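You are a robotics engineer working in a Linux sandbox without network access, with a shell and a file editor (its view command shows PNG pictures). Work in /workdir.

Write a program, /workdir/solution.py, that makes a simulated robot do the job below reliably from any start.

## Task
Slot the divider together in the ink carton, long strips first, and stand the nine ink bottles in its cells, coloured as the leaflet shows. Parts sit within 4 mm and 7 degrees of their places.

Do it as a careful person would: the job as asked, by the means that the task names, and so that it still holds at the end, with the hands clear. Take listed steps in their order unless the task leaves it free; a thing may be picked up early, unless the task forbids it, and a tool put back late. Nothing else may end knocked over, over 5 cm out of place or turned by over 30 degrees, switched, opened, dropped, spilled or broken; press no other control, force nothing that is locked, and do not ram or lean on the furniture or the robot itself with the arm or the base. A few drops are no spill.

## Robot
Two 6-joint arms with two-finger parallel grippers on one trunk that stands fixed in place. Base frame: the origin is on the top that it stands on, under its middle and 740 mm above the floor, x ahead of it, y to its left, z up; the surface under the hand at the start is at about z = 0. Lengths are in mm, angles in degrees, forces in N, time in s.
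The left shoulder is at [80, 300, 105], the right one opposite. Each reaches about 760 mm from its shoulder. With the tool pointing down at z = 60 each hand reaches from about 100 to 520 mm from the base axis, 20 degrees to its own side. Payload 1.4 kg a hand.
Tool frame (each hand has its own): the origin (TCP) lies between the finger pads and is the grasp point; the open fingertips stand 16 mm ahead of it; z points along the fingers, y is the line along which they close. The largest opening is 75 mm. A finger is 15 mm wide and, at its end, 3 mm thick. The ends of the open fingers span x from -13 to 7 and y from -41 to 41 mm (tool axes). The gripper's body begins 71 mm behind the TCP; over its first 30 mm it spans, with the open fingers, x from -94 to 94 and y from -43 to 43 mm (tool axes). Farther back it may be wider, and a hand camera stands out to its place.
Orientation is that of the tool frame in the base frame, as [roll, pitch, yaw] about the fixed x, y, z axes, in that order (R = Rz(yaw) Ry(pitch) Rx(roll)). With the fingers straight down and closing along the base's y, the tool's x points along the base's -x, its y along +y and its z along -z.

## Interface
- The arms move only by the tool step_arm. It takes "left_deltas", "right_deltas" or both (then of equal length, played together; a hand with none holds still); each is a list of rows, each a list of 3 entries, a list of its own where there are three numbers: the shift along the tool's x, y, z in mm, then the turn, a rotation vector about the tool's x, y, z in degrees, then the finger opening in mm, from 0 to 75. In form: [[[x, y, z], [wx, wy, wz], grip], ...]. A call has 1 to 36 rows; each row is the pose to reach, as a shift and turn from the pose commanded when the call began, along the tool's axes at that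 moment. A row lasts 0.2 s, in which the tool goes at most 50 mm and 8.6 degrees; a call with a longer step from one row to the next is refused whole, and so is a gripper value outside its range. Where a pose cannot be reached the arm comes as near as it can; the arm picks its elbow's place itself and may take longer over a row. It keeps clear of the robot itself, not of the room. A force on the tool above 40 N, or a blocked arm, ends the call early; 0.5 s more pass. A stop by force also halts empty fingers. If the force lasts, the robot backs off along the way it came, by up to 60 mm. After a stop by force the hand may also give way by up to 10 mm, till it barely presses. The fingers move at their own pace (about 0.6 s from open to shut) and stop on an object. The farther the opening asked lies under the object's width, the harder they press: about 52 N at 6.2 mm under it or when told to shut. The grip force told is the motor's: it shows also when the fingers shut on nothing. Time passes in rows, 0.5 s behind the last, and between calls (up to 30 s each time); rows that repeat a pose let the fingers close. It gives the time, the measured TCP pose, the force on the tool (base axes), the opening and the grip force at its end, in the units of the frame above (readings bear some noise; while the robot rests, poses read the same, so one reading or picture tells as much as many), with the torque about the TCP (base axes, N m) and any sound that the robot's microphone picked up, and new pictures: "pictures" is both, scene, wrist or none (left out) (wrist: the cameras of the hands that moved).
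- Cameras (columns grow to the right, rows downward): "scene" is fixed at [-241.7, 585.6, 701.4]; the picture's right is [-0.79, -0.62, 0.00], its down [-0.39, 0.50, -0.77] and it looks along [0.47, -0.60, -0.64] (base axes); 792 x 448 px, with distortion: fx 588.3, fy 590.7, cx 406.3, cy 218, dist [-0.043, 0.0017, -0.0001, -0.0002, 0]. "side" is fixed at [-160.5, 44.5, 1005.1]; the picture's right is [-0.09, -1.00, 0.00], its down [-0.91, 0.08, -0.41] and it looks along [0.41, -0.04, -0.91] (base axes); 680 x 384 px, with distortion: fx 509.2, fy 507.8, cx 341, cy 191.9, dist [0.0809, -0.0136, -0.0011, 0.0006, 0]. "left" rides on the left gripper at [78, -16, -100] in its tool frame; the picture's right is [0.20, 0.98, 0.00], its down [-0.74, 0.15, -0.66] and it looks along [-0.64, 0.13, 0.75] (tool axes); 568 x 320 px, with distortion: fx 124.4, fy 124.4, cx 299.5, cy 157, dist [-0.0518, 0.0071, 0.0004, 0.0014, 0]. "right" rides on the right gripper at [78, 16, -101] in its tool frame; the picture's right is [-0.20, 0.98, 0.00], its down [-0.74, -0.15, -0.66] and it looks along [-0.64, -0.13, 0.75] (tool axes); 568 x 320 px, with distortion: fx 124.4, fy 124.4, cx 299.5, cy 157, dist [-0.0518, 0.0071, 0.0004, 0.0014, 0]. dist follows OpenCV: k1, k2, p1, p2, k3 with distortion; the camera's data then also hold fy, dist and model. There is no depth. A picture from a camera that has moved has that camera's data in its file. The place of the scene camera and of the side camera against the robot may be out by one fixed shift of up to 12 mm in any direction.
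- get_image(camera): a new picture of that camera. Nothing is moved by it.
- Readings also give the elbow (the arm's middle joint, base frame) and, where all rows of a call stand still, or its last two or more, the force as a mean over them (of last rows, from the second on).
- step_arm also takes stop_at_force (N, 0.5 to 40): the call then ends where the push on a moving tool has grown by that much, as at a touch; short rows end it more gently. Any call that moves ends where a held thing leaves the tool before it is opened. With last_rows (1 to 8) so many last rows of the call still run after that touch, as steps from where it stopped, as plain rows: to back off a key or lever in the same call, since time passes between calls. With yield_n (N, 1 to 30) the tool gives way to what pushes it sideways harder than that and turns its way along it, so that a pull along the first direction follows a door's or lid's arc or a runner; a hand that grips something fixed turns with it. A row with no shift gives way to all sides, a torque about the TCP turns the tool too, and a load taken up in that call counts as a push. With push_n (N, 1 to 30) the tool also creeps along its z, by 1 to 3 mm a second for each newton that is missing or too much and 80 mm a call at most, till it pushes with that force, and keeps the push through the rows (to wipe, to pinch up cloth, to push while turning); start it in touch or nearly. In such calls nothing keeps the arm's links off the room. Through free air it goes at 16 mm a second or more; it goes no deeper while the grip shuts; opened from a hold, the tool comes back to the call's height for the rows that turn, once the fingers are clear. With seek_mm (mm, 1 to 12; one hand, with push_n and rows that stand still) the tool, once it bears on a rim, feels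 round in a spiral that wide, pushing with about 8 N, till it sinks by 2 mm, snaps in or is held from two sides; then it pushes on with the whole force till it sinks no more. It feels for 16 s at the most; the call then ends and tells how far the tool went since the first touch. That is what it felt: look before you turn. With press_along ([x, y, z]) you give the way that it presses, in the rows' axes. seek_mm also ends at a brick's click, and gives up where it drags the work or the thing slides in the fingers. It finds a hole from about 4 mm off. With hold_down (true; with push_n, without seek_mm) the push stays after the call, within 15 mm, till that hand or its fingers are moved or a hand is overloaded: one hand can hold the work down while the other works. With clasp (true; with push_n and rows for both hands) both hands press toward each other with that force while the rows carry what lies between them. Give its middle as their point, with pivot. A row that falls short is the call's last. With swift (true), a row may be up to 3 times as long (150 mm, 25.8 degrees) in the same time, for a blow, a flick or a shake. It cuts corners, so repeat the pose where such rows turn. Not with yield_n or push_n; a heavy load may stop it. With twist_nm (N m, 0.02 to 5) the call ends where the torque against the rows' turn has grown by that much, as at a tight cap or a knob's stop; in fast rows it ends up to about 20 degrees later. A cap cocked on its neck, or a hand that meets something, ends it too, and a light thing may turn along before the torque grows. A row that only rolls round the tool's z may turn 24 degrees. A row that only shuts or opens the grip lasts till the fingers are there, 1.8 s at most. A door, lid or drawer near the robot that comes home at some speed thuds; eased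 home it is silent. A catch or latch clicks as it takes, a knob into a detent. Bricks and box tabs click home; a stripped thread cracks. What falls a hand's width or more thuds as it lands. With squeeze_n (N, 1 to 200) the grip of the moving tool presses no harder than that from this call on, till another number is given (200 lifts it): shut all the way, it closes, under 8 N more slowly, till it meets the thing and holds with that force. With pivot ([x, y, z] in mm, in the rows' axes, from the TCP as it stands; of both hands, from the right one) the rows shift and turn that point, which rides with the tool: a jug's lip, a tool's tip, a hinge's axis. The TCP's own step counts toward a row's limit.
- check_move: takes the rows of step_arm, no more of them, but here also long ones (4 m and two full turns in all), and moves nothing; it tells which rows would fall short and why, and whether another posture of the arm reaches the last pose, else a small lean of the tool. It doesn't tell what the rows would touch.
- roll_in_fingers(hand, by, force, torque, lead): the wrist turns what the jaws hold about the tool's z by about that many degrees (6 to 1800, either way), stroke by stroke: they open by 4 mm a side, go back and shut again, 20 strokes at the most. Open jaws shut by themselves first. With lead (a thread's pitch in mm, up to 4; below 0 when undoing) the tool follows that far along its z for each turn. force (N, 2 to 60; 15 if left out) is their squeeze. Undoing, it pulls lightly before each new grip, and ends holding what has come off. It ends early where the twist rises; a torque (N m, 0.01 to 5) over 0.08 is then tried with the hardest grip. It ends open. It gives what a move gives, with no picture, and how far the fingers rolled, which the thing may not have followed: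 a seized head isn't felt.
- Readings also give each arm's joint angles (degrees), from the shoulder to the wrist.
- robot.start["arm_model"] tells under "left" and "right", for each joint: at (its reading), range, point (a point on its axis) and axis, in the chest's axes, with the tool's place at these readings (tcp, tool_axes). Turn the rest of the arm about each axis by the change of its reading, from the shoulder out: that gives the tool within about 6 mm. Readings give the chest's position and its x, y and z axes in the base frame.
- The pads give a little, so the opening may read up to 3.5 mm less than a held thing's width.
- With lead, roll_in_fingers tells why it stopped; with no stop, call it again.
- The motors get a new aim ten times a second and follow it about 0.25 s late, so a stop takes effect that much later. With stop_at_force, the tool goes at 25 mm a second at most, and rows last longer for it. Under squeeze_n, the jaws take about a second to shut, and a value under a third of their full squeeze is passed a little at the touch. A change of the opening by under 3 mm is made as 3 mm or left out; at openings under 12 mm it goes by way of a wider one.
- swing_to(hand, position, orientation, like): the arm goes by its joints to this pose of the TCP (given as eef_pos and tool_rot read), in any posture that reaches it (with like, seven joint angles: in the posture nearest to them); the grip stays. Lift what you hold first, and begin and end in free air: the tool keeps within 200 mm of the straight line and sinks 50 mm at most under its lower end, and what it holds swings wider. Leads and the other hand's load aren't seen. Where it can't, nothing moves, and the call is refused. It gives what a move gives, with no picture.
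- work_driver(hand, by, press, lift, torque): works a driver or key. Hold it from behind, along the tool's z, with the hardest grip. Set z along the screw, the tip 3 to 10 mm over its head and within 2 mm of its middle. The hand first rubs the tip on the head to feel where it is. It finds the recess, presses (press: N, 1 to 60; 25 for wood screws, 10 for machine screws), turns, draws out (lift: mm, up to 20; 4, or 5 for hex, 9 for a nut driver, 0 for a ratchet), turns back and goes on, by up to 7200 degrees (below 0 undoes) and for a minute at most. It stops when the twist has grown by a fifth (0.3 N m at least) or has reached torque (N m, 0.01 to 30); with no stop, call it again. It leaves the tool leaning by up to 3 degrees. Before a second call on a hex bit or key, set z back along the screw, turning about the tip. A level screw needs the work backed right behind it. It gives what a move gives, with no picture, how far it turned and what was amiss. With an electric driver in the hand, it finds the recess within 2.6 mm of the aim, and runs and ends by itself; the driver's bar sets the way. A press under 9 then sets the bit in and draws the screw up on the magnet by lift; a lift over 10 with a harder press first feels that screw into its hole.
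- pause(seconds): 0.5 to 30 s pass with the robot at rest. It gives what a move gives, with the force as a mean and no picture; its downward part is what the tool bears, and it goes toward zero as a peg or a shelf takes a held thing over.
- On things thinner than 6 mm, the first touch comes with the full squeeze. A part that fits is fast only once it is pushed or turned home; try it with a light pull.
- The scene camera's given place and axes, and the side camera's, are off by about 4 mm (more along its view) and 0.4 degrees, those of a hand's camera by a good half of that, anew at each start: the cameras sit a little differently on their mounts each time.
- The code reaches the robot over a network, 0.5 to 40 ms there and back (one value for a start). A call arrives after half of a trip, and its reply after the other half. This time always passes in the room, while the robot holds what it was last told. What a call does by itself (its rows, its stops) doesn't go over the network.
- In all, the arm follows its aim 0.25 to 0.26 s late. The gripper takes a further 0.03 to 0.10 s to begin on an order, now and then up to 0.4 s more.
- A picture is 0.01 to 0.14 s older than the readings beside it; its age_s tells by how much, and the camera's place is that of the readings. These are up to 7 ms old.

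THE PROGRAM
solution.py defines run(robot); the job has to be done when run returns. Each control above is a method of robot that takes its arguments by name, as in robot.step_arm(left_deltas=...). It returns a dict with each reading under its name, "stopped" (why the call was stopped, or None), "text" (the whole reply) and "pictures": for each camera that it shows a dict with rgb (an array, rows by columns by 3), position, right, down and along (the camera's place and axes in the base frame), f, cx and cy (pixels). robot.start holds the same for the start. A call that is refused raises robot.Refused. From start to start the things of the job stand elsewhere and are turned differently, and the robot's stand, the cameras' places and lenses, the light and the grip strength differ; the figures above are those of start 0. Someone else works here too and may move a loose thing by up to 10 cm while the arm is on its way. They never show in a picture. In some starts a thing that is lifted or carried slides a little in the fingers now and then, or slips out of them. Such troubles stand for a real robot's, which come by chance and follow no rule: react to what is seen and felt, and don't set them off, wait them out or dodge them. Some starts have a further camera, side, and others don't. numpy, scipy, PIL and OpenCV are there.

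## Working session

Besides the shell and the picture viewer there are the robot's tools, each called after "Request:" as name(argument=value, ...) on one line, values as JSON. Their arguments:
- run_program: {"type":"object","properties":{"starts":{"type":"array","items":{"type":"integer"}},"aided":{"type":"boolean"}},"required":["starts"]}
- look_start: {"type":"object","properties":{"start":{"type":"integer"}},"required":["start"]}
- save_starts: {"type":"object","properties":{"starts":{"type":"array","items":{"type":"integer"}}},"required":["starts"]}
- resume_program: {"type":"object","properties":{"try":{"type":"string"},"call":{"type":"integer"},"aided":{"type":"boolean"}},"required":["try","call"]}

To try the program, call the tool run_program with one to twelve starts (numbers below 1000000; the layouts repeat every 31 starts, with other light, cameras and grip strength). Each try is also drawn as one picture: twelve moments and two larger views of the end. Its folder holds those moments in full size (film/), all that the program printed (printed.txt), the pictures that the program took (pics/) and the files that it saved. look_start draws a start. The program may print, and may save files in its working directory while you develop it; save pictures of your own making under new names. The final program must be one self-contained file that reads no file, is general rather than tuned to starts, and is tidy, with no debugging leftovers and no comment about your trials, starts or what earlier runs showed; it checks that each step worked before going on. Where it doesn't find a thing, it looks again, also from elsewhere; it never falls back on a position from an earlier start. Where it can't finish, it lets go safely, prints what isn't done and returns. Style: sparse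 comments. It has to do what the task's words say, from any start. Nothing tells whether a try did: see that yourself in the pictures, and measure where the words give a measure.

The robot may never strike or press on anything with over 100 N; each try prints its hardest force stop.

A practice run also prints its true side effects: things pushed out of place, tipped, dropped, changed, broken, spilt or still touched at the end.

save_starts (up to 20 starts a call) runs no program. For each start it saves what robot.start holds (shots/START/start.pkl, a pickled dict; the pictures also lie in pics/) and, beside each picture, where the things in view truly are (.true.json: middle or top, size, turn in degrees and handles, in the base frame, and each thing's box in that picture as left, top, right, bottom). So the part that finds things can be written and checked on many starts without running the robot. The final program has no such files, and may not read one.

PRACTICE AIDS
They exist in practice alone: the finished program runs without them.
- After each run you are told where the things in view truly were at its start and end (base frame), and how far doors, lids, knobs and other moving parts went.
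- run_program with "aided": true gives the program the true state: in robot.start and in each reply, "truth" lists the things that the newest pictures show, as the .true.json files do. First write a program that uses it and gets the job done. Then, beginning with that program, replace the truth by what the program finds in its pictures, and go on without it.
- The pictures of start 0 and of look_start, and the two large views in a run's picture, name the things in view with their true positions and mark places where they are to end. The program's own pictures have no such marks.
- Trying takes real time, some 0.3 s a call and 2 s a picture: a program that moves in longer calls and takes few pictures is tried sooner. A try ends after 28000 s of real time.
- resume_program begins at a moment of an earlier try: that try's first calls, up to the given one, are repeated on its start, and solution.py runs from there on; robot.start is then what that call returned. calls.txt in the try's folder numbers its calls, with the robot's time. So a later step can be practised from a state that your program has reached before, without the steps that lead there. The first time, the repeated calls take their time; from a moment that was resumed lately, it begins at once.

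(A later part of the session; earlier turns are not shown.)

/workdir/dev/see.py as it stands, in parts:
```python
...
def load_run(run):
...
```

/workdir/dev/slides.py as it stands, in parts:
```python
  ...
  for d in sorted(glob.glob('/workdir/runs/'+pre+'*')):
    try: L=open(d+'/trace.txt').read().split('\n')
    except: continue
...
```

Request:
run_program(starts=[48,49,50,51,52,53,54,55,56,57,58,59], aided=true)

```text
start 48: the program ran to its end; ended at 805 s after 408 calls; force stops 0; side effects: none; picture: runs/021_start48/film.png
truly, at the start (base frame, mm): ink carton middle [336.0, -235.0, 25.0], turned -93.0 degrees; long divider strip middle [252.0, -12.0, 33.0], turned -112.0 degrees; short divider strip middle [334.0, -45.0, 33.0], turned -112.0 degrees; long divider strip middle [293.0, -29.0, 33.0], turned -112.0 degrees; short divider strip middle [375.0, -62.0, 33.0], turned -112.0 degrees; red ink bottle middle [240.0, -613.0, 40.0], turned -103.0 degrees; green ink bottle middle [126.0, -459.0, 40.0], turned 178.0 degrees; blue ink bottle middle [204.0, -539.0, 40.0], turned 4.0 degrees; green ink bottle middle [484.0, -304.0, 40.0], turned -179.0 degrees; yellow ink bottle middle [443.0, -578.0, 40.0], turned -115.0 degrees; green ink bottle middle [212.0, -419.0, 40.0], turned -68.0 degrees; blue ink bottle middle [185.0, -328.0, 40.0], turned 118.0 degrees; green ink bottle middle [287.0, -396.0, 40.0], turned -145.0 degrees; red ink bottle middle [382.0, -435.0, 40.0], turned -71.0 degrees; blue plug middle [404.0, 252.0, 7.0], turned -90.0 degrees; blue plug middle [404.0, 338.0, 7.0], turned -90.0 degrees
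truly, at the end (base frame, mm): ink carton middle [324.0, -235.0, 25.0], turned -88.0 degrees; long divider strip middle [347.0, -234.0, 25.0], turned -89.0 degrees; short divider strip middle [325.0, -261.0, 25.0], turned -178.0 degrees; long divider strip middle [300.0, -235.0, 25.0], turned -87.0 degrees; short divider strip middle [323.0, -208.0, 25.0], turned -178.0 degrees; red ink bottle middle [372.0, -287.0, 43.0], turned -37.0 degrees; green ink bottle middle [369.0, -232.0, 43.0], turned -74.0 degrees; blue ink bottle middle [370.0, -180.0, 43.0], turned 83.0 degrees; green ink bottle middle [276.0, -235.0, 43.0], turned -161.0 degrees; yellow ink bottle middle [323.0, -235.0, 43.0], turned -66.0 degrees; green ink bottle middle [319.0, -182.0, 43.0], turned 11.0 degrees; blue ink bottle middle [281.0, -290.0, 43.0], turned 168.0 degrees; green ink bottle middle [326.0, -286.0, 43.0], turned -127.0 degrees; red ink bottle middle [275.0, -184.0, 43.0], turned -8.0 degrees; blue lead middle [291.0, 295.0, 3.0]; blue plug middle [404.0, 338.0, 7.0], turned -90.0 degrees
Done: the divider is built and the nine bottles stand in their cells.
real time 1159 s, 144 pictures

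start 49: the program ran to its end; ended at 911 s after 408 calls; force stops 0; side effects: none; picture: runs/021_start49/film.png
truly, at the start (base frame, mm): ink carton middle [214.0, -162.0, 25.0], turned -103.0 degrees; long divider strip middle [219.0, 64.0, 33.0], turned -84.0 degrees; short divider strip middle [307.0, 72.0, 33.0], turned -84.0 degrees; long divider strip middle [263.0, 68.0, 33.0], turned -84.0 degrees; short divider strip middle [351.0, 77.0, 33.0], turned -84.0 degrees; red ink bottle middle [359.0, -453.0, 40.0], turned -16.0 degrees; green ink bottle middle [165.0, -27.0, 40.0], turned 83.0 degrees; blue ink bottle middle [47.0, -101.0, 40.0], turned -61.0 degrees; green ink bottle middle [380.0, -89.0, 40.0], turned -82.0 degrees; yellow ink bottle middle [495.0, -394.0, 40.0], turned -89.0 degrees; green ink bottle middle [157.0, -318.0, 40.0], turned 1.0 degrees; blue ink bottle middle [82.0, 65.0, 40.0], turned -95.0 degrees; green ink bottle middle [287.0, -306.0, 40.0], turned 19.0 degrees; red ink bottle middle [186.0, -459.0, 40.0], turned 120.0 degrees; red plug middle [303.0, 288.0, 7.0], turned -90.0 degrees; blue plug middle [304.0, 352.0, 7.0], turned -90.0 degrees
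truly, at the end (base frame, mm): ink carton middle [209.0, -163.0, 25.0], turned -103.0 degrees; long divider strip middle [232.0, -169.0, 25.0], turned -104.0 degrees; short divider strip middle [203.0, -189.0, 25.0], turned 167.0 degrees; long divider strip middle [187.0, -159.0, 25.0], turned -102.0 degrees; short divider strip middle [216.0, -138.0, 25.0], turned 168.0 degrees; red ink bottle middle [241.0, -224.0, 43.0], turned 29.0 degrees; green ink bottle middle [165.0, -156.0, 43.0], turned 101.0 degrees; blue ink bottle middle [154.0, -206.0, 43.0], turned -44.0 degrees; green ink bottle middle [219.0, -114.0, 43.0], turned -81.0 degrees; yellow ink bottle middle [208.0, -166.0, 43.0], turned -57.0 degrees; green ink bottle middle [157.0, -318.0, 40.0], turned 1.0 degrees; blue ink bottle middle [82.0, 65.0, 40.0], turned -95.0 degrees; green ink bottle middle [197.0, -215.0, 43.0], turned 21.0 degrees; red ink bottle middle [175.0, -103.0, 43.0], turned -117.0 degrees; blue lead middle [191.0, 395.0, 3.0]; blue plug middle [304.0, 352.0, 7.0], turned -90.0 degrees
Not done: 0 of the 4 strips and 2 of the 9 bottles are not in place (no green bottle is in sight and in reach).
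real time 1377 s, 146 pictures

start 50: the program ran to its end; ended at 1101 s after 532 calls; force stops 0; side effects: none; picture: runs/021_start50/film.png
truly, at the start (base frame, mm): ink carton middle [363.0, -237.0, 25.0], turned -92.0 degrees; long divider strip middle [319.0, -20.0, 33.0], turned -81.0 degrees; short divider strip middle [406.0, -6.0, 33.0], turned -81.0 degrees; long divider strip middle [362.0, -13.0, 33.0], turned -81.0 degrees; short divider strip middle [449.0, 2.0, 33.0], turned -81.0 degrees; red ink bottle middle [233.0, -467.0, 40.0], turned 42.0 degrees; green ink bottle middle [326.0, -414.0, 40.0], turned -37.0 degrees; blue ink bottle middle [334.0, -531.0, 40.0], turned 71.0 degrees; green ink bottle middle [490.0, -169.0, 40.0], turned 2.0 degrees; yellow ink bottle middle [427.0, -575.0, 40.0], turned -128.0 degrees; green ink bottle middle [175.0, -541.0, 40.0], turned 33.0 degrees; blue ink bottle middle [238.0, -147.0, 40.0], turned 125.0 degrees; green ink bottle middle [433.0, -365.0, 40.0], turned 93.0 degrees; red ink bottle middle [244.0, -545.0, 40.0], turned 107.0 degrees; blue plug middle [404.0, 252.0, 7.0], turned -90.0 degrees; blue plug middle [404.0, 338.0, 7.0], turned -90.0 degrees
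truly, at the end (base frame, mm): ink carton middle [357.0, -235.0, 25.0], turned -90.0 degrees; long divider strip middle [379.0, -235.0, 25.0], turned -89.0 degrees; short divider strip middle [356.0, -261.0, 25.0], turned 180.0 degrees; long divider strip middle [332.0, -235.0, 25.0], turned -90.0 degrees; short divider strip middle [356.0, -209.0, 25.0], turned 179.0 degrees; red ink bottle middle [310.0, -182.0, 43.0], turned 134.0 degrees; green ink bottle middle [355.0, -182.0, 43.0], turned -7.0 degrees; blue ink bottle middle [310.0, -288.0, 43.0], turned 104.0 degrees; green ink bottle middle [354.0, -287.0, 43.0], turned -16.0 degrees; yellow ink bottle middle [356.0, -237.0, 43.0], turned -83.0 degrees; green ink bottle middle [403.0, -234.0, 43.0], turned 114.0 degrees; blue ink bottle middle [403.0, -184.0, 43.0], turned -111.0 degrees; green ink bottle middle [310.0, -234.0, 43.0], turned 124.0 degrees; red ink bottle middle [404.0, -287.0, 43.0], turned 155.0 degrees; blue lead middle [291.0, 295.0, 3.0]; blue plug middle [404.0, 338.0, 7.0], turned -90.0 degrees
Done: the divider is built and the nine bottles stand in their cells.
real time 1684 s, 168 pictures

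start 51: the program ran to its end; ended at 897 s after 455 calls; force stops 0; side effects: none; picture: runs/021_start51/film.png
truly, at the start (base frame, mm): ink carton middle [199.0, 170.0, 25.0], turned 168.0 degrees; long divider strip middle [165.0, 409.0, 33.0], turned -126.0 degrees; short divider strip middle [237.0, 357.0, 33.0], turned -126.0 degrees; long divider strip middle [201.0, 383.0, 33.0], turned -126.0 degrees; short divider strip middle [272.0, 332.0, 33.0], turned -126.0 degrees; red ink bottle middle [210.0, -93.0, 40.0], turned -139.0 degrees; green ink bottle middle [57.0, -98.0, 40.0], turned -18.0 degrees; blue ink bottle middle [299.0, -138.0, 40.0], turned 112.0 degrees; green ink bottle middle [343.0, 79.0, 40.0], turned 4.0 degrees; yellow ink bottle middle [466.0, -179.0, 40.0], turned -141.0 degrees; green ink bottle middle [170.0, -22.0, 40.0], turned -102.0 degrees; blue ink bottle middle [399.0, 280.0, 40.0], turned 125.0 degrees; green ink bottle middle [397.0, -18.0, 40.0], turned -168.0 degrees; red ink bottle middle [253.0, -272.0, 40.0], turned -101.0 degrees; ink carton leaflet middle [559.0, 161.0, 133.0], turned -86.0 degrees; strip stand middle [219.0, 370.0, 11.0], turned -126.0 degrees
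truly, at the end (base frame, mm): ink carton middle [197.0, 185.0, 25.0], turned 168.0 degrees; long divider strip middle [191.0, 163.0, 25.0], turned 167.0 degrees; short divider strip middle [171.0, 191.0, 25.0], turned 78.0 degrees; long divider strip middle [201.0, 208.0, 25.0], turned 168.0 degrees; short divider strip middle [222.0, 180.0, 25.0], turned 78.0 degrees; red ink bottle middle [255.0, 219.0, 43.0], turned -76.0 degrees; green ink bottle middle [189.0, 137.0, 43.0], turned 0.0 degrees; blue ink bottle middle [156.0, 241.0, 43.0], turned 160.0 degrees; green ink bottle middle [144.0, 198.0, 43.0], turned 31.0 degrees; yellow ink bottle middle [198.0, 186.0, 43.0], turned -79.0 degrees; green ink bottle middle [204.0, 231.0, 43.0], turned -25.0 degrees; blue ink bottle middle [239.0, 130.0, 43.0], turned 66.0 degrees; green ink bottle middle [249.0, 175.0, 43.0], turned -151.0 degrees; red ink bottle middle [135.0, 151.0, 43.0], turned -6.0 degrees; strip stand middle [218.0, 371.0, 11.0], turned -126.0 degrees; red plug middle [303.0, 502.0, 7.0], turned -90.0 degrees
Done: the divider is built and the nine bottles stand in their cells.
real time 1247 s, 146 pictures

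start 52: the program ran to its end; ended at 1018 s after 425 calls; force stops 0; side effects: none; picture: runs/021_start52/film.png
truly, at the start (base frame, mm): ink carton middle [398.0, -243.0, 25.0], turned -90.0 degrees; long divider strip middle [270.0, 15.0, 33.0], turned -127.0 degrees; short divider strip middle [340.0, -38.0, 33.0], turned -127.0 degrees; long divider strip middle [305.0, -11.0, 33.0], turned -127.0 degrees; short divider strip middle [375.0, -65.0, 33.0], turned -127.0 degrees; red ink bottle middle [384.0, -454.0, 40.0], turned 36.0 degrees; green ink bottle middle [290.0, -401.0, 40.0], turned -94.0 degrees; blue ink bottle middle [166.0, -597.0, 40.0], turned -18.0 degrees; green ink bottle middle [431.0, -376.0, 40.0], turned 78.0 degrees; yellow ink bottle middle [446.0, -537.0, 40.0], turned -154.0 degrees; green ink bottle middle [216.0, -208.0, 40.0], turned -25.0 degrees; blue ink bottle middle [222.0, -365.0, 40.0], turned 177.0 degrees; green ink bottle middle [508.0, -461.0, 40.0], turned -9.0 degrees; red ink bottle middle [422.0, -610.0, 40.0], turned 178.0 degrees; blue plug middle [404.0, 338.0, 7.0], turned -90.0 degrees; blue plug middle [404.0, 252.0, 7.0], turned -90.0 degrees
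truly, at the end (base frame, mm): ink carton middle [484.0, -222.0, 25.0], turned -113.0 degrees; long divider strip middle [462.0, -212.0, 25.0], turned -115.0 degrees; short divider strip middle [495.0, -198.0, 25.0], turned 154.0 degrees; long divider strip middle [505.0, -232.0, 26.0], turned -117.0 degrees; short divider strip middle [472.0, -246.0, 25.0], turned 155.0 degrees; red ink bottle middle [506.0, -288.0, 43.0], turned 41.0 degrees; green ink bottle middle [147.0, 27.0, 40.0], turned 10.0 degrees; blue ink bottle middle [166.0, -597.0, 40.0], turned -18.0 degrees; green ink bottle middle [527.0, -242.0, 43.0], turned 87.0 degrees; yellow ink bottle middle [446.0, -537.0, 40.0], turned -154.0 degrees; green ink bottle middle [511.0, -171.0, 43.0], turned -53.0 degrees; blue ink bottle middle [548.0, -197.0, 43.0], turned -139.0 degrees; green ink bottle middle [508.0, -461.0, 40.0], turned -9.0 degrees; red ink bottle middle [422.0, -610.0, 40.0], turned 178.0 degrees; blue lead middle [291.0, 295.0, 3.0]; blue plug middle [404.0, 338.0, 7.0], turned -90.0 degrees
Not done: 0 of the 4 strips and 6 of the 9 bottles are not in place (FORCED: the held thing left the tool; the green bottle is not in its seat; the carton has moved; the right arm is held back).
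real time 1546 s, 127 pictures

start 53: the program ran to its end; ended at 975 s after 493 calls; force stops 0; side effects: none; picture: runs/021_start53/film.png
truly, at the start (base frame, mm): ink carton middle [318.0, 159.0, 25.0], turned 178.0 degrees; long divider strip middle [218.0, 364.0, 33.0], turned -102.0 degrees; short divider strip middle [304.0, 346.0, 33.0], turned -102.0 degrees; long divider strip middle [261.0, 355.0, 33.0], turned -102.0 degrees; short divider strip middle [347.0, 337.0, 33.0], turned -102.0 degrees; red ink bottle middle [236.0, -153.0, 40.0], turned -73.0 degrees; green ink bottle middle [156.0, 40.0, 40.0], turned -70.0 degrees; blue ink bottle middle [482.0, -139.0, 40.0], turned 4.0 degrees; green ink bottle middle [384.0, -1.0, 40.0], turned 8.0 degrees; yellow ink bottle middle [251.0, 15.0, 40.0], turned -13.0 degrees; green ink bottle middle [162.0, 179.0, 40.0], turned -1.0 degrees; blue ink bottle middle [251.0, -223.0, 40.0], turned 138.0 degrees; green ink bottle middle [276.0, -76.0, 40.0], turned 68.0 degrees; red ink bottle middle [94.0, -72.0, 40.0], turned 0.0 degrees; strip stand middle [283.0, 350.0, 11.0], turned -102.0 degrees; ink carton leaflet middle [542.0, 157.0, 133.0], turned -91.0 degrees
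truly, at the end (base frame, mm): ink carton middle [311.0, 177.0, 25.0], turned -176.0 degrees; long divider strip middle [312.0, 154.0, 25.0], turned -177.0 degrees; short divider strip middle [284.0, 176.0, 25.0], turned 93.0 degrees; long divider strip middle [309.0, 200.0, 25.0], turned -176.0 degrees; short divider strip middle [336.0, 178.0, 25.0], turned 94.0 degrees; red ink bottle middle [261.0, 128.0, 43.0], turned -49.0 degrees; green ink bottle middle [361.0, 182.0, 43.0], turned -34.0 degrees; blue ink bottle middle [257.0, 221.0, 43.0], turned 68.0 degrees; green ink bottle middle [258.0, 174.0, 43.0], turned -1.0 degrees; yellow ink bottle middle [310.0, 178.0, 43.0], turned 9.0 degrees; green ink bottle middle [307.0, 223.0, 43.0], turned 4.0 degrees; blue ink bottle middle [368.0, 133.0, 43.0], turned -173.0 degrees; green ink bottle middle [314.0, 130.0, 43.0], turned 88.0 degrees; red ink bottle middle [358.0, 228.0, 43.0], turned 97.0 degrees; strip stand middle [283.0, 350.0, 11.0], turned -102.0 degrees; red plug middle [303.0, 502.0, 7.0], turned -90.0 degrees
Done: the divider is built and the nine bottles stand in their cells.
real time 1353 s, 161 pictures

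start 54: the program ran to its end; ended at 822 s after 426 calls; force stops 0; side effects: none; picture: runs/021_start54/film.png
truly, at the start (base frame, mm): ink carton middle [221.0, -38.0, 25.0], turned 176.0 degrees; long divider strip middle [250.0, 255.0, 33.0], turned -123.0 degrees; short divider strip middle [324.0, 206.0, 33.0], turned -123.0 degrees; long divider strip middle [287.0, 230.0, 33.0], turned -123.0 degrees; short divider strip middle [361.0, 182.0, 33.0], turned -123.0 degrees; red ink bottle middle [228.0, -307.0, 40.0], turned 48.0 degrees; green ink bottle middle [107.0, 100.0, 40.0], turned -111.0 degrees; blue ink bottle middle [-25.0, -122.0, 40.0], turned 65.0 degrees; green ink bottle middle [390.0, -79.0, 40.0], turned -144.0 degrees; yellow ink bottle middle [385.0, -225.0, 40.0], turned -112.0 degrees; green ink bottle middle [158.0, -168.0, 40.0], turned 162.0 degrees; blue ink bottle middle [377.0, 36.0, 40.0], turned -77.0 degrees; green ink bottle middle [290.0, -221.0, 40.0], turned 25.0 degrees; red ink bottle middle [90.0, -83.0, 40.0], turned 49.0 degrees; strip stand middle [305.0, 218.0, 11.0], turned -123.0 degrees; red plug middle [303.0, 402.0, 7.0], turned -90.0 degrees
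truly, at the end (base frame, mm): ink carton middle [226.0, -24.0, 25.0], turned 177.0 degrees; long divider strip middle [225.0, -47.0, 25.0], turned 177.0 degrees; short divider strip middle [200.0, -23.0, 25.0], turned 86.0 degrees; long divider strip middle [228.0, -1.0, 25.0], turned 179.0 degrees; short divider strip middle [253.0, -25.0, 25.0], turned 86.0 degrees; red ink bottle middle [228.0, -307.0, 40.0], turned 48.0 degrees; green ink bottle middle [372.0, -410.0, 40.0], turned 135.0 degrees; blue ink bottle middle [-25.0, -122.0, 40.0], turned 65.0 degrees; green ink bottle middle [175.0, -22.0, 43.0], turned -103.0 degrees; yellow ink bottle middle [228.0, -25.0, 43.0], turned -69.0 degrees; green ink bottle middle [229.0, 22.0, 43.0], turned -170.0 degrees; blue ink bottle middle [174.0, 25.0, 43.0], turned -95.0 degrees; green ink bottle middle [290.0, -221.0, 40.0], turned 25.0 degrees; red ink bottle middle [280.0, 21.0, 43.0], turned 122.0 degrees; red lead middle [191.0, 445.0, 3.0]; red plug middle [303.0, 402.0, 7.0], turned -90.0 degrees
Not done: 0 of the 4 strips and 4 of the 9 bottles are not in place (the green bottle does not go down).
real time 1224 s, 138 pictures

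start 55: the program ran to its end; ended at 1163 s after 542 calls; force stops 0; side effects: none; picture: runs/021_start55/film.png
truly, at the start (base frame, mm): ink carton middle [295.0, -219.0, 25.0], turned -86.0 degrees; long divider strip middle [252.0, 6.0, 33.0], turned -114.0 degrees; short divider strip middle [333.0, -30.0, 33.0], turned -114.0 degrees; long divider strip middle [293.0, -12.0, 33.0], turned -114.0 degrees; short divider strip middle [373.0, -48.0, 33.0], turned -114.0 degrees; red ink bottle middle [480.0, -336.0, 40.0], turned -179.0 degrees; green ink bottle middle [280.0, -487.0, 40.0], turned -126.0 degrees; blue ink bottle middle [488.0, -564.0, 40.0], turned -150.0 degrees; green ink bottle middle [490.0, -150.0, 40.0], turned 46.0 degrees; yellow ink bottle middle [491.0, -481.0, 40.0], turned -70.0 degrees; green ink bottle middle [354.0, -404.0, 40.0], turned 89.0 degrees; blue ink bottle middle [363.0, -598.0, 40.0], turned 25.0 degrees; green ink bottle middle [461.0, -262.0, 40.0], turned 33.0 degrees; red ink bottle middle [204.0, -385.0, 40.0], turned -56.0 degrees; blue plug middle [404.0, 252.0, 7.0], turned -90.0 degrees; blue plug middle [404.0, 338.0, 7.0], turned -90.0 degrees
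truly, at the end (base frame, mm): ink carton middle [286.0, -222.0, 25.0], turned -84.0 degrees; long divider strip middle [308.0, -221.0, 25.0], turned -84.0 degrees; short divider strip middle [288.0, -249.0, 25.0], turned -174.0 degrees; long divider strip middle [262.0, -226.0, 25.0], turned -83.0 degrees; short divider strip middle [282.0, -197.0, 25.0], turned -174.0 degrees; red ink bottle middle [336.0, -270.0, 43.0], turned -173.0 degrees; green ink bottle middle [279.0, -171.0, 43.0], turned -57.0 degrees; blue ink bottle middle [327.0, -164.0, 43.0], turned -101.0 degrees; green ink bottle middle [290.0, -276.0, 43.0], turned 36.0 degrees; yellow ink bottle middle [284.0, -224.0, 43.0], turned -31.0 degrees; green ink bottle middle [331.0, -218.0, 43.0], turned 44.0 degrees; blue ink bottle middle [244.0, -280.0, 43.0], turned 66.0 degrees; green ink bottle middle [239.0, -228.0, 43.0], turned 84.0 degrees; red ink bottle middle [233.0, -176.0, 43.0], turned 61.0 degrees; blue lead middle [291.0, 295.0, 3.0]; blue plug middle [404.0, 338.0, 7.0], turned -90.0 degrees
Done: the divider is built and the nine bottles stand in their cells.
real time 1695 s, 183 pictures

start 56: the program ran to its end; ended at 879 s after 429 calls; force stops 0; side effects: none; picture: runs/021_start56/film.png
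truly, at the start (base frame, mm): ink carton middle [418.0, -231.0, 25.0], turned 83.0 degrees; long divider strip middle [216.0, 21.0, 33.0], turned -128.0 degrees; short divider strip middle [285.0, -33.0, 33.0], turned -128.0 degrees; long divider strip middle [250.0, -6.0, 33.0], turned -128.0 degrees; short divider strip middle [320.0, -60.0, 33.0], turned -128.0 degrees; red ink bottle middle [168.0, -307.0, 40.0], turned -70.0 degrees; green ink bottle middle [357.0, -438.0, 40.0], turned -87.0 degrees; blue ink bottle middle [355.0, -578.0, 40.0], turned -161.0 degrees; green ink bottle middle [359.0, -372.0, 40.0], turned -3.0 degrees; yellow ink bottle middle [540.0, -435.0, 40.0], turned 101.0 degrees; green ink bottle middle [235.0, -311.0, 40.0], turned 67.0 degrees; blue ink bottle middle [570.0, -616.0, 40.0], turned 157.0 degrees; green ink bottle middle [436.0, -497.0, 40.0], turned -112.0 degrees; red ink bottle middle [175.0, -493.0, 40.0], turned -160.0 degrees; blue plug middle [404.0, 252.0, 7.0], turned -90.0 degrees; blue plug middle [404.0, 338.0, 7.0], turned -90.0 degrees
truly, at the end (base frame, mm): ink carton middle [413.0, -238.0, 25.0], turned 86.0 degrees; long divider strip middle [436.0, -240.0, 25.0], turned -93.0 degrees; short divider strip middle [411.0, -264.0, 25.0], turned 176.0 degrees; long divider strip middle [390.0, -237.0, 25.0], turned -94.0 degrees; short divider strip middle [415.0, -212.0, 25.0], turned 176.0 degrees; red ink bottle middle [459.0, -292.0, 43.0], turned -147.0 degrees; green ink bottle middle [416.0, -184.0, 43.0], turned -46.0 degrees; blue ink bottle middle [364.0, -288.0, 43.0], turned -119.0 degrees; green ink bottle middle [368.0, -235.0, 43.0], turned 53.0 degrees; yellow ink bottle middle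 [413.0, -237.0, 43.0], turned 129.0 degrees; green ink bottle middle [408.0, -291.0, 43.0], turned 108.0 degrees; blue ink bottle middle [462.0, -188.0, 43.0], turned -164.0 degrees; green ink bottle middle [459.0, -241.0, 43.0], turned -73.0 degrees; red ink bottle middle [372.0, -181.0, 43.0], turned -58.0 degrees; blue lead middle [291.0, 295.0, 3.0]; blue plug middle [404.0, 338.0, 7.0], turned -90.0 degrees
Done: the divider is built and the nine bottles stand in their cells.
real time 1224 s, 145 pictures

start 57: the program did not end by itself; ended at 125 s after 49 calls; force stops 0; side effects: long strip is still touched; picture: runs/021_start57/film.png
truly, at the start (base frame, mm): ink carton middle [396.0, -313.0, 25.0], turned 177.0 degrees; long divider strip middle [210.0, -143.0, 33.0], turned -93.0 degrees; short divider strip middle [297.0, -148.0, 33.0], turned -93.0 degrees; long divider strip middle [253.0, -145.0, 33.0], turned -93.0 degrees; short divider strip middle [341.0, -150.0, 33.0], turned -93.0 degrees; red ink bottle middle [262.0, -621.0, 40.0], turned -127.0 degrees; green ink bottle middle [192.0, -365.0, 40.0], turned 139.0 degrees; blue ink bottle middle [448.0, -752.0, 40.0], turned -92.0 degrees; green ink bottle middle [464.0, -486.0, 40.0], turned -168.0 degrees; yellow ink bottle middle [379.0, -559.0, 40.0], turned -142.0 degrees; green ink bottle middle [246.0, -272.0, 40.0], turned 68.0 degrees; blue ink bottle middle [268.0, -492.0, 40.0], turned -153.0 degrees; green ink bottle middle [605.0, -562.0, 40.0], turned -130.0 degrees; red ink bottle middle [131.0, -535.0, 40.0], turned -138.0 degrees; blue plug middle [404.0, 238.0, 7.0], turned -90.0 degrees; blue plug middle [404.0, 152.0, 7.0], turned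 -90.0 degrees
truly, at the end (base frame, mm): ink carton middle [396.0, -313.0, 25.0], turned 177.0 degrees; long divider strip middle [395.0, -335.0, 114.0], turned 177.0 degrees; short divider strip middle [298.0, -148.0, 33.0], turned -93.0 degrees; long divider strip middle [254.0, -145.0, 33.0], turned -93.0 degrees; short divider strip middle [342.0, -151.0, 33.0], turned -94.0 degrees; red ink bottle middle [262.0, -621.0, 40.0], turned -127.0 degrees; green ink bottle middle [192.0, -365.0, 40.0], turned 139.0 degrees; blue ink bottle middle [448.0, -752.0, 40.0], turned -92.0 degrees; green ink bottle middle [464.0, -486.0, 40.0], turned -168.0 degrees; yellow ink bottle middle [379.0, -559.0, 40.0], turned -142.0 degrees; green ink bottle middle [246.0, -272.0, 40.0], turned 68.0 degrees; blue ink bottle middle [268.0, -492.0, 40.0], turned -153.0 degrees; green ink bottle middle [605.0, -562.0, 40.0], turned -130.0 degrees; red ink bottle middle [131.0, -535.0, 40.0], turned -138.0 degrees; strip stand middle [276.0, -147.0, 11.0], turned -93.0 degrees; ink carton leaflet middle [650.0, -294.0, 133.0], turned -86.0 degrees

start 58: the program ran to its end; ended at 853 s after 421 calls; force stops 0; side effects: none; picture: runs/021_start58/film.png
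truly, at the start (base frame, mm): ink carton middle [284.0, -248.0, 25.0], turned 90.0 degrees; long divider strip middle [245.0, -15.0, 33.0], turned -83.0 degrees; short divider strip middle [332.0, -4.0, 33.0], turned -83.0 degrees; long divider strip middle [289.0, -9.0, 33.0], turned -83.0 degrees; short divider strip middle [376.0, 2.0, 33.0], turned -83.0 degrees; red ink bottle middle [410.0, -159.0, 40.0], turned 145.0 degrees; green ink bottle middle [172.0, -132.0, 40.0], turned 82.0 degrees; blue ink bottle middle [332.0, -656.0, 40.0], turned -74.0 degrees; green ink bottle middle [456.0, -334.0, 40.0], turned 27.0 degrees; yellow ink bottle middle [386.0, -512.0, 40.0], turned 84.0 degrees; green ink bottle middle [211.0, -425.0, 40.0], turned 27.0 degrees; blue ink bottle middle [529.0, -560.0, 40.0], turned 39.0 degrees; green ink bottle middle [378.0, -412.0, 40.0], turned 100.0 degrees; red ink bottle middle [213.0, -505.0, 40.0], turned -39.0 degrees; blue plug middle [404.0, 252.0, 7.0], turned -90.0 degrees; blue plug middle [404.0, 338.0, 7.0], turned -90.0 degrees
truly, at the end (base frame, mm): ink carton middle [292.0, -253.0, 25.0], turned 86.0 degrees; long divider strip middle [268.0, -252.0, 25.0], turned -94.0 degrees; short divider strip middle [293.0, -227.0, 25.0], turned 175.0 degrees; long divider strip middle [315.0, -255.0, 25.0], turned -94.0 degrees; short divider strip middle [289.0, -280.0, 25.0], turned 176.0 degrees; red ink bottle middle [333.0, -309.0, 43.0], turned 127.0 degrees; green ink bottle middle [337.0, -255.0, 43.0], turned 34.0 degrees; blue ink bottle middle [242.0, -303.0, 43.0], turned -49.0 degrees; green ink bottle middle [289.0, -305.0, 43.0], turned 23.0 degrees; yellow ink bottle middle [292.0, -250.0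, 43.0], turned 127.0 degrees; green ink bottle middle [244.0, -249.0, 43.0], turned 86.0 degrees; blue ink bottle middle [342.0, -203.0, 43.0], turned 94.0 degrees; green ink bottle middle [294.0, -202.0, 43.0], turned 142.0 degrees; red ink bottle middle [249.0, -199.0, 43.0], turned 21.0 degrees; blue lead middle [291.0, 295.0, 3.0]; blue plug middle [404.0, 338.0, 7.0], turned -90.0 degrees
Done: the divider is built and the nine bottles stand in their cells.
real time 1220 s, 142 pictures

start 59: the program ran to its end; ended at 481 s after 230 calls; force stops 0; side effects: none; picture: runs/021_start59/film.png
truly, at the start (base frame, mm): ink carton middle [414.0, -388.0, 25.0], turned 177.0 degrees; long divider strip middle [261.0, -140.0, 33.0], turned -79.0 degrees; short divider strip middle [347.0, -123.0, 33.0], turned -79.0 degrees; long divider strip middle [304.0, -131.0, 33.0], turned -79.0 degrees; short divider strip middle [390.0, -114.0, 33.0], turned -79.0 degrees; red ink bottle middle [110.0, -511.0, 40.0], turned -149.0 degrees; green ink bottle middle [273.0, -361.0, 40.0], turned -49.0 degrees; blue ink bottle middle [296.0, -691.0, 40.0], turned 57.0 degrees; green ink bottle middle [409.0, -527.0, 40.0], turned -78.0 degrees; yellow ink bottle middle [357.0, -614.0, 40.0], turned -77.0 degrees; green ink bottle middle [149.0, -364.0, 40.0], turned 92.0 degrees; blue ink bottle middle [265.0, -272.0, 40.0], turned 148.0 degrees; green ink bottle middle [478.0, -539.0, 40.0], turned 69.0 degrees; red ink bottle middle [225.0, -572.0, 40.0], turned 174.0 degrees; blue plug middle [404.0, 238.0, 7.0], turned -90.0 degrees; blue plug middle [404.0, 152.0, 7.0], turned -90.0 degrees
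truly, at the end (base frame, mm): ink carton middle [414.0, -374.0, 25.0], turned 171.0 degrees; long divider strip middle [415.0, -377.0, 6.0], turned 172.0 degrees; short divider strip middle [354.0, -249.0, 21.0], turned -179.0 degrees; long divider strip middle [417.0, -350.0, 25.0], turned 173.0 degrees; short divider strip middle [390.0, -114.0, 33.0], turned -79.0 degrees; red ink bottle middle [110.0, -511.0, 40.0], turned -149.0 degrees; green ink bottle middle [273.0, -361.0, 40.0], turned -49.0 degrees; blue ink bottle middle [296.0, -691.0, 40.0], turned 57.0 degrees; green ink bottle middle [409.0, -527.0, 40.0], turned -78.0 degrees; yellow ink bottle middle [357.0, -614.0, 40.0], turned -77.0 degrees; green ink bottle middle [149.0, -364.0, 40.0], turned 92.0 degrees; blue ink bottle middle [265.0, -272.0, 40.0], turned 148.0 degrees; green ink bottle middle [478.0, -539.0, 40.0], turned 69.0 degrees; red ink bottle middle [225.0, -572.0, 40.0], turned 174.0 degrees; blue lead middle [291.0, 195.0, 3.0]; blue plug middle [404.0, 238.0, 7.0], turned -90.0 degrees
Not done: 2 of the 4 strips and 9 of the 9 bottles are not in place (the short strip does not go down).
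real time 813 s, 76 pictures
```

```bash
cd /workdir/runs; tail -5 021_start57/trace.txt | cut -c1-200; cat 021_start57/printed.txt | tail -5; tail -3 021_start57/calls.txt | cut -c1-200; grep -H -E "NOTE|DROP|sound" 021_*/trace.txt | sed 's/021_start//; s/\/trace.txt//' | cut -c1-110
```

```text
 234     grip (0.0,) 3.5
 235   pic 18 held 1.00 0.0 -0.0 -0.0 0.0 -0.0 -0.0 w 3.5 
 237       go#46 rows 6 err -1.5 -1.7 -0.7 | -0.0 0.0 0.1 0.4 -0.0 -0.0 F 0.1 0.1 -4.0
 239       go#47 rows 7 err 0.7 -1.0 -0.4 | -0.4 0.0 0.1 0.0 -0.2 -0.5 F -1.3 0.9 -4.4
 243       go#48 rows 20 err 0.4 0.1 -0.5 | -0.1 -0.1 0.3 -0.4 -0.1 0.2 F -7.8 1.2 -3.7
47 120.1 s step_arm
48 124.8 s step_arm
49 124.8 s get_image
49:1101 NOTE no green bottle is in sight and in reach
49:1205 NOTE no green bottle is in sight and in reach
49:1288 NOTE no green bottle is in sight and in reach
49:1362 NOTE no green bottle is in sight and in reach
50: 589 DROP in 4.7 s
50: 597 NOTE FORCED: the held thing left the tool
50: 802 NOTE the blue bottle is not in its seat
51: 590 NOTE first edge caught
51: 642 NOTE the green has moved
52: 844 DROP in 6.7 s
52: 860 NOTE FORCED: the held thing left the tool
52:1088 NOTE the green bottle is not in its seat
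52:1229 NOTE the carton has moved
52:1289 NOTE the right arm is held back
52:1360 NOTE the right arm is held back
52:1374 NOTE the carton has moved
52:1432 NOTE the right arm is held back
52:1506 NOTE the right arm is held back
53: 582 NOTE first edge caught
53: 595 NOTE second edge caught
53: 606 NOTE the right arm is held back
53:1095 NOTE first edge caught
53:1260 NOTE second edge caught
53:1280 NOTE second edge caught
53:1301 NOTE second edge caught
53:1306 NOTE the blue bottle has caught on an edge
54:1004 NOTE the green bottle does not go down
54:1028 NOTE first edge caught
54:1059 NOTE the green bottle does not go down
54:1118 NOTE the green bottle does not go down
54:1181 NOTE the green bottle does not go down
55: 798 DROP in 6.4 s
55: 813 NOTE FORCED: the held thing left the tool
55:1015 NOTE the green bottle is not in its seat
55:1431 NOTE stopped in row 6 (right hand): the held thing left the tool; the commanded pose is now the measur
55:1529 NOTE the green bottle is not in its seat
56:1189 NOTE second edge caught
59: 580 NOTE the short strip does not go down
59: 645 NOTE the short strip does not go down
59: 707 NOTE the short strip does not go down
59: 773 NOTE the short strip does not go down
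```

```bash
free -m; cat /sys/fs/cgroup/memory.max /sys/fs/cgroup/memory.events /sys/fs/cgroup/memory.peak 2>/dev/null; dmesg 2>/dev/null | tail -3; cd /workdir/runs; du -sh . ; df -h /workdir | tail -1; grep -E "PLAN|CHECK|depths|SLID|NOTE|carton out" 021_start59/trace.txt | cut -c1-190 | sed -n 1,42p
```

```text
               total        used        free      shared  buff/cache   available
Mem:            3984         362        3237          13         614        3621
Swap:              0           0           0
5.5G	.
/dev/vda        252G  7.2G   75G   9% /
 211 PLAN long call 36 right cost 1.1 tilt 10 x -3 pick 180 place 0 way [-1. -0. -0.] angle 6 Thing [ 319.2 -128.7   -1.4]
 367   pic 19 held 0.93 -0.8 -0.0 -3.7 -0.0 -0.0 0.0 w 3.4 SLID
 367   pic 19 carton out 6.9 sup 1.00 n 244 surp 7 at 405.7 -390.5 -3.2 | rel 4.4 -21.9 112.0 0.0 -1.2 -1.6 | true-est -0.2 -2.0 -1.0 tilt 2
 374   pic 20 carton out 2.8 sup 1.00 n 211 surp 8 at 406.5 -389.2 -3.3 | rel -3.9 -22.5 80.3 0.4 -4.4 0.4 | true-est -0.9 -0.8 -1.3 tilt 5
 382   pic 21 carton out 0.8 sup 1.00 n 256 surp 2 at 407.2 -389.1 -3.4 | rel -0.3 -23.2 72.8 -0.2 -5.6 0.3 | true-est 0.6 -0.8 -0.8 tilt 6
 382     depths 5.5 -9.4
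 389   pic 22 carton out 3.8 sup 1.00 n 223 surp 16 at 403.6 -389.6 -4.1 | rel -1.3 -21.7 57.6 0.0 -3.8 1.0 | true-est 0.8 -0.4 -0.6 tilt 4
 389     depths 18.5 8.2
 394   pic 23 carton out 1.1 sup 1.00 n 204 surp 2 at 402.9 -390.3 -4.0 | rel 0.5 -21.1 30.0 0.1 -0.2 -0.5 | true-est -0.0 -1.0 -1.0 tilt 1
 398   pic 24 carton out 0.5 sup 1.00 n 202 surp 1 at 402.9 -390.5 -4.3 | rel 0.8 -23.4 25.9 -0.1 0.0 0.4 | true-est -1.1 -0.6 -0.9 tilt 0
 398     depths 45.1 45.2
 406   pic 25 carton out 2.6 sup 0.83 n 218 surp 3 at 403.5 -390.1 -4.2 | rel l(0.7 -24.0 25.0)0
 406 CHECK True pic 25 0.88
 412 PLAN long call 73 right cost 0.7 tilt 10 x -3 pick 180 place 0 way [1. 0. 0.] angle 6 Thing [ 318.6 -128.4   -1.4]
 443   pic 30 carton out 4.1 sup 1.00 n 230 surp 2 at 402.8 -390.5 -3.9 | rel 3.7 25.7 116.0 0.1 -0.3 -1.2 | true-est -0.5 -0.4 0.0 tilt 1
 451   pic 31 carton out 1.4 sup 1.00 n 206 surp 3 at 402.1 -391.4 -4.3 | rel -1.9 23.8 83.8 -0.0 6.0 -0.5 | true-est 0.3 -0.9 0.2 tilt 5
 458   pic 32 carton out 2.0 sup 1.00 n 190 surp 6 at 403.2 -391.5 -4.5 | rel -3.8 23.6 72.4 -0.0 6.2 0.4 | true-est -0.8 -0.9 -0.4 tilt 5
 458     depths 6.7 -9.8
 466   pic 33 held 0.86 -0.4 -0.0 -0.3 0.0 -2.6 -0.0 w 3.6 SLID
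 467   pic 33 carton out 3.3 sup 0.99 n 195 surp 11 at 405.8 -390.6 -5.3 | rel 1.2 22.3 57.9 0.0 1.7 0.9 | true-est -0.2 -0.1 -0.9 tilt 0
 467     depths 15.3 10.8
 473   pic 34 carton out 1.4 sup 0.99 n 171 surp 4 at 406.2 -390.6 -5.1 | rel 0.1 23.7 31.2 0.1 -0.2 -0.9 | true-est -0.1 -0.6 -0.2 tilt 2
 477   pic 35 carton out 0.4 sup 1.00 n 173 surp 0 at 406.4 -390.6 -5.3 | rel 0.1 23.0 30.0 -0.0 -0.2 0.0 | true-est -0.0 -0.9 -1.0 tilt 2
 477     depths 40.7 41.2
 482   pic 36 carton out 2.5 sup 1.00 n 171 surp 6 at 405.6 -392.6 -5.3 | rel 0.1 26.3 27.9 0.3 -0.1 -0.2 | true-est -0.4 -0.2 -0.9 tilt 2
 482     depths 42.9 43.3
 489   pic 37 carton out 0.5 sup 1.00 n 173 surp 0 at 405.2 -392.8 -5.4 | rel 0.9 26.0 26.6 0.3 -0.2 -0.2 | true-est -1.2 0.1 -0.6 tilt 1
 489     depths 44.1 44.6
 498   pic 38 carton out 2.5 sup 0.79 n 178 surp 4 at 406.3 -392.3 -5.4 | rel l(0.2 -2.0 6.0)90 l(0.7 26.2 25.0)0
 498 CHECK True pic 38 0.90
 500 PLAN short call 113 right cost 2.9 tilt 0 x -4 pick 180 place -90 way [-0. -1.  0.] angle 6 Thing [ 318.5 -128.2   -1.4]
 532   pic 43 carton out 4.5 sup 1.00 n 188 surp 4 at 406.9 -392.9 -5.4 | rel -24.6 -0.8 116.1 0.1 -0.4 -90.5 | true-est 0.2 4.7 -0.1 tilt 1
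 543   pic 44 carton out 1.6 sup 1.00 n 194 surp 4 at 404.1 -393.8 -5.7 | rel -25.5 0.1 83.0 4.5 4.7 -89.3 | true-est 0.0 4.7 -1.0 tilt 6
 549   pic 45 carton out 1.3 sup 1.00 n 191 surp 2 at 405.1 -393.2 -5.9 | rel -28.1 -0.3 73.5 5.2 5.5 -89.5 | true-est -0.4 4.8 -0.5 tilt 6
 549     depths 5.4 -10.7
 555   pic 46 carton out 1.1 sup 1.00 n 193 surp 4 at 404.7 -392.5 -5.5 | rel -25.0 -5.3 57.3 3.8 3.8 -90.9 | true-est 0.0 4.1 -0.3 tilt 4
 555     depths 19.3 7.9
 562   pic 47 carton out 4.4 sup 1.00 n 193 surp 18 at 404.3 -389.0 -6.4 | rel -25.0 -3.6 50.6 0.4 0.4 -89.7 | true-est -0.2 4.0 -0.6 tilt 0
 571   pic 48 carton out 3.4 sup 1.00 n 187 surp 12 at 404.6 -386.4 -7.0 | rel -25.8 -3.5 29.2 0.2 0.1 -89.2 | true-est -0.5 4.8 -0.2 tilt 1
 571     depths 41.9 41.6
 576   pic 49 carton out 0.6 sup 1.00 n 185 surp 1 at 404.9 -386.0 -6.8 | rel -25.6 -3.4 29.3 0.3 -0.1 -90.1 | true-est -0.5 3.7 -0.3 tilt 0
 576     depths 41.9 41.5
```

```bash
cd /workdir/dev; python - <<'E'
from see import *
views,fits=load_run('021_start59')
for n in range(29,39):
    v=views[n]; print(n,[(t['name'][:3],t['centre'],t.get('yaw'),t.get('tilt')) for t in v.truth if t['name']=='ink carton' or 'long' in t['name']])
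E
grep -A32 "pic 32 carton" ../runs/021_start59/trace.txt | grep -v "pic \|depths" | cut -c1-120
```

```text
29 [('ink', [408.0, -389.0, 25.0], 176.0, 0), ('lon', [407.0, -413.0, 25.0], 177.0, 0), ('lon', [304.0, -131.0, 33.0], -78.0, 1)]
30 [('ink', [408.0, -389.0, 25.0], 176.0, 0), ('lon', [407.0, -413.0, 25.0], 177.0, 0), ('lon', [413.0, -364.0, 116.0], 175.0, 1)]
31 [('ink', [408.0, -389.0, 25.0], 176.0, 0), ('lon', [407.0, -413.0, 25.0], 177.0, 0), ('lon', [408.0, -366.0, 84.0], 176.0, 5)]
32 [('ink', [409.0, -389.0, 25.0], 176.0, 0), ('lon', [408.0, -413.0, 25.0], 177.0, 0), ('lon', [406.0, -366.0, 72.0], 177.0, 5)]
33 [('ink', [414.0, -389.0, 25.0], 175.0, 0), ('lon', [414.0, -388.0, 6.0], 176.0, 90), ('lon', [417.0, -367.0, 57.0], 176.0, 0)]
34 [('ink', [414.0, -388.0, 25.0], 175.0, 0), ('lon', [413.0, -388.0, 6.0], 176.0, 90), ('lon', [416.0, -365.0, 31.0], 174.0, 2)]
35 [('ink', [414.0, -388.0, 25.0], 175.0, 0), ('lon', [413.0, -388.0, 7.0], 176.0, 93), ('lon', [416.0, -366.0, 29.0], 175.0, 2)]
36 [('ink', [413.0, -390.0, 25.0], 175.0, 0), ('lon', [412.0, -391.0, 8.0], 176.0, 97), ('lon', [415.0, -364.0, 27.0], 175.0, 2)]
37 [('ink', [413.0, -390.0, 25.0], 175.0, 0), ('lon', [412.0, -392.0, 6.0], 176.0, 90), ('lon', [415.0, -364.0, 26.0], 175.0, 1)]
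38 [('ink', [412.0, -391.0, 25.0], 175.0, 0), ('lon', [412.0, -393.0, 6.0], 176.0, 90), ('lon', [415.0, -365.0, 25.0], 175.0, 0)]
 460       go#96 rows 1 err -2.9 0.7 -0.6 | 0.0 0.0 0.2 0.5 0.0 0.1 F -0.4 0.5 -1.4
 461       go#97 rows 1 err 1.7 -0.2 1.7 | 0.0 0.0 -0.4 0.0 0.0 0.2 F -3.4 0.3 -1.6
 461     steer 1.3 1.6 0.1 1.9 -0.0 -0.5 -0.3
 464       go#98 rows 12 err -1.3 0.1 0.5 | -0.0 0.0 -0.1 0.5 -0.0 -0.2 F 7.6 -0.7 1.3
 472       go#100 rows 14 err -0.6 0.4 0.1 | -0.0 -0.1 0.1 0.1 0.0 0.8 F -0.9 1.0 2.4
 474       go#102 rows 1 err 0.3 -0.0 1.5 | 0.0 -0.3 0.0 -0.0 0.0 0.0 F -2.3 0.7 2.1
 474     steer 0.5 0.1 -0.4 1.2 -0.0 -0.2 -0.2
 476       go#103 rows 2 err 0.3 -0.5 6.5 | -0.1 -0.4 -0.9 1.2 0.0 0.0 F 2.0 -0.2 6.6
 480       go#105 rows 2 err -0.5 0.4 4.5 | -0.1 -0.5 -0.4 0.8 -0.2 0.2 F 2.0 -0.6 5.3
 484       go#107 rows 2 err 0.2 2.0 3.4 | 0.2 -0.4 -0.3 0.5 -0.2 0.5 F 3.0 0.8 6.0
 494     grip (20.0,) 20.4
 496       go#111 rows 6 err -0.2 0.0 1.0 | 0.0 0.1 -0.4 0.5 0.0 0.0 F 0.7 -0.4 -3.9
 497       go#112 rows 6 err 0.5 0.2 0.2 | 0.1 -0.2 0.2 -0.3 -0.0 -0.2 F -7.5 2.7 -4.2
 500 PLAN short call 113 right cost 2.9 tilt 0 x -4 pick 180 place -90 way [-0. -1.  0.] angle 6 Thing [ 318.5 -128.2   
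 505       go#115 rows 26 err 1.2 0.9 2.6 | 0.0 0.0 -0.6 0.2 0.0 -0.1 F -4.9 -4.7 -3.9
```

```bash
cd /workdir/runs; awk '/PLAN/{n=NR} {l[NR]=$0} /does not go down/&&!d{d=1; for(i=n;i<=NR;i++)print l[i]}' 021_start54/trace.txt | grep -v "go#\|steer" | cut -c1-170; echo; awk '/PLAN/{n=NR} {l[NR]=$0} /held back/&&!d{d=1; for(i=n;i<=NR;i++)print l[i]}' 021_start53/trace.txt | tail -32| grep -v "steer" | cut -c1-170; grep SURVEY 021_start49/trace.txt | tail -1 | cut -c1-250
```

```text
 933 PLAN green call 307 right cost 1.8 tilt 22 x -2 pick 90 place 60 way [-0. -1. -0.] angle 14 Thing [111.9  97.9  -0. ]
 944   pic 103 green out 1.5 sup 0.71 n 36 surp 1 at 112.1 98.2 -0.8 | rel -3.5 1.8 93.3 0.3 -0.3 90.6
 948   pic 104 green out 0.9 sup 0.77 n 43 surp 1 at 111.7 97.9 -0.8 | rel 0.0 -0.5 17.9 -0.1 0.8 89.5
 951   pic 105 green out 1.2 sup 0.68 n 39 surp 1 at 111.7 98.5 -0.9 | rel 2.8 -1.9 -1.2 -0.4 -0.0 90.2
 956     grip (0.0,) 26.9
 957   pic 106 held 0.65 3.7 0.3 4.3 -0.0 -2.9 0.0 w 26.9 SLID
 967   pic 107 held 0.83 0.5 0.3 -0.0 0.0 -0.5 0.0 w 26.9 
 967   pic 107 carton out 3.2 sup 0.96 n 68 surp 6 at 229.9 -27.9 -4.0 | rel 55.2 1.7 96.4 0.5 -0.5 60.4 | true-est 1.9 1.7 -1.9 tilt 2
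 973   pic 108 held 0.75 -0.3 0.0 0.2 0.0 0.2 0.0 w 26.9 
 973   pic 108 carton out 3.1 sup 0.98 n 67 surp 2 at 230.0 -28.4 -4.1 | rel 53.9 0.1 55.0 12.4 -7.0 59.4 | true-est 1.6 3.0 -2.4 tilt 12
 979   pic 109 held 0.62 -0.1 -0.0 0.2 0.1 0.0 -0.0 w 26.9 
 980   pic 109 carton out 3.0 sup 0.98 n 67 surp 8 at 230.7 -26.5 -3.8 | rel 51.9 -0.2 44.1 13.1 -7.1 58.8 | true-est 1.6 2.6 -2.4 tilt 12
 980     depths 6.8 -3.1
 991   pic 110 held 0.65 1.0 0.1 -0.2 -0.0 -0.9 0.0 w 26.9 
 991   pic 110 carton out 0.3 sup 0.94 n 78 surp 0 at 230.9 -26.7 -3.7 | rel 52.3 -4.7 33.0 0.8 -1.1 59.7 | true-est 1.5 1.2 -3.5 tilt 2
 991     depths 13.4 12.6
 996   pic 111 held 0.71 -0.5 0.0 0.0 -0.0 0.4 0.0 w 26.9 
 996   pic 111 carton out 0.4 sup 0.98 n 75 surp 0 at 230.4 -26.9 -3.8 | rel 52.6 -1.1 8.1 -0.2 -0.0 59.7 | true-est 2.6 1.8 -3.6 tilt 3
 996     depths 37.8 37.9
1000   pic 112 held 0.71 -0.3 -0.1 0.1 0.1 0.2 -0.0 w 26.9 
1000   pic 112 carton out 0.4 sup 0.96 n 72 surp 0 at 230.5 -26.4 -3.8 | rel 52.9 -1.0 8.2 -0.2 0.1 60.0 | true-est 2.2 1.7 -3.7 tilt 3
1000     depths 37.7 37.8
1004   pic 113 held 0.67 0.0 -0.0 0.0 -0.0 -0.1 -0.0 w 26.9 
1004   pic 113 carton out 0.8 sup 1.00 n 75 surp 1 at 230.4 -25.8 -3.7 | rel 52.9 -0.8 7.9 0.2 -0.4 59.8 | true-est 2.3 2.0 -3.4 tilt 2
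1004     depths 38.2 38.0
1004 NOTE the green bottle does not go down

 576       go#158 rows 1 err -0.2 0.5 -1.4 | 0.0 0.6 -0.9 0.5 -0.1 0.0 F 0.5 -0.1 0.6
 578       go#159 rows 5 err 0.9 -2.7 -4.4 | -0.2 0.1 0.6 0.2 0.0 0.2 F 4.2 10.5 2.9
 579       go#160 rows 1 err -0.8 -1.0 -3.8 | 0.0 0.1 0.5 0.0 -0.1 0.1 F 0.0 -0.6 -3.3
 580       go#161 rows 1 err 0.0 2.4 4.5 | 0.0 0.3 -1.3 0.3 -0.2 0.1 F -1.2 -4.2 -3.4
 581   pic 59 held 0.90 0.1 -0.0 0.1 0.1 -0.1 -0.0 w 25.8 
 582   pic 59 carton out 1.8 sup 0.97 n 124 surp 10 at 303.8 179.6 2.4 | rel -52.0 48.4 53.0 -6.7 4.0 60.3 | true-est -0.2 -0.6 -0.2 tilt 8
 582     depths -0.4 -9.6
 582 NOTE first edge caught
 584       go#163 rows 2 err 1.1 -0.7 1.2 | -0.1 -0.8 1.3 -0.8 0.1 0.1 F -1.7 -8.9 -2.8
 585   pic 60 held 0.92 -0.1 0.0 -0.0 0.0 0.1 0.0 w 25.8 
 585   pic 60 carton out 0.7 sup 0.97 n 126 surp 4 at 304.5 180.3 2.7 | rel -52.2 41.8 59.2 -7.7 4.4 59.3 | true-est -0.1 -0.8 -0.2 tilt 9
 588       go#165 rows 6 err 0.5 0.2 -0.1 | -0.0 0.2 -0.4 0.2 0.1 -0.0 F 5.5 13.9 3.4
 589   pic 61 held 0.91 -0.0 0.1 0.0 0.1 -0.0 -0.0 w 25.8 
 589   pic 61 carton out 1.5 sup 0.97 n 131 surp 4 at 304.5 179.6 2.5 | rel -52.6 43.9 47.9 -7.8 4.4 60.0 | true-est 0.3 -0.9 0.1 tilt 9
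 589     depths 5.1 -4.8
 594       go#167 rows 19 err 1.1 2.4 12.2 | 0.0 -0.7 -0.8 -0.1 0.2 0.3 F 3.2 11.5 4.0
 595   pic 62 held 0.93 0.1 -0.1 0.0 0.0 -0.0 0.0 w 25.8 
 595   pic 62 carton out 1.3 sup 0.91 n 117 surp 2 at 304.8 180.1 2.5 | rel -50.9 58.6 50.1 1.2 -1.5 59.7 | true-est 0.3 -0.6 -0.6 tilt 1
 595     depths -0.7 -3.5
 595 NOTE second edge caught
 599       go#169 rows 10 err 1.1 -0.9 1.0 | -0.1 -0.0 -0.2 0.2 0.0 -0.4 F -2.1 -11.7 -4.8
 601       go#170 rows 5 err -1.3 -0.9 14.9 | -0.1 0.5 -4.3 2.5 -0.5 0.2 F -1.8 -2.5 -2.8
 602   pic 63 held 0.95 0.3 0.1 -0.1 -0.0 -0.3 -0.0 w 25.8 
 602   pic 63 carton out 2.0 sup 1.00 n 125 surp 2 at 305.7 180.7 2.5 | rel -55.5 43.2 71.4 -6.5 3.7 60.1 | true-est 0.2 -0.2 0.5 tilt 9
 604       go#172 rows 5 err 1.9 3.7 -0.8 | 0.0 -0.3 1.2 -1.7 0.3 0.0 F -1.5 -4.7 -2.1
 605       go#173 rows 1 err -0.2 -0.2 -5.9 | 0.0 -0.1 1.4 -0.7 -0.0 0.0 F -0.3 -2.0 -1.5
 606 NOTE the right arm is held back
1360 SURVEY [ 205.08 -164.53   76.19] [285.9   67.28 -85.43] [484.16 -84.16] [('bgrgygrgb', 1.7)] b2(82,68)0.89 g2(150,-318)0.92
```

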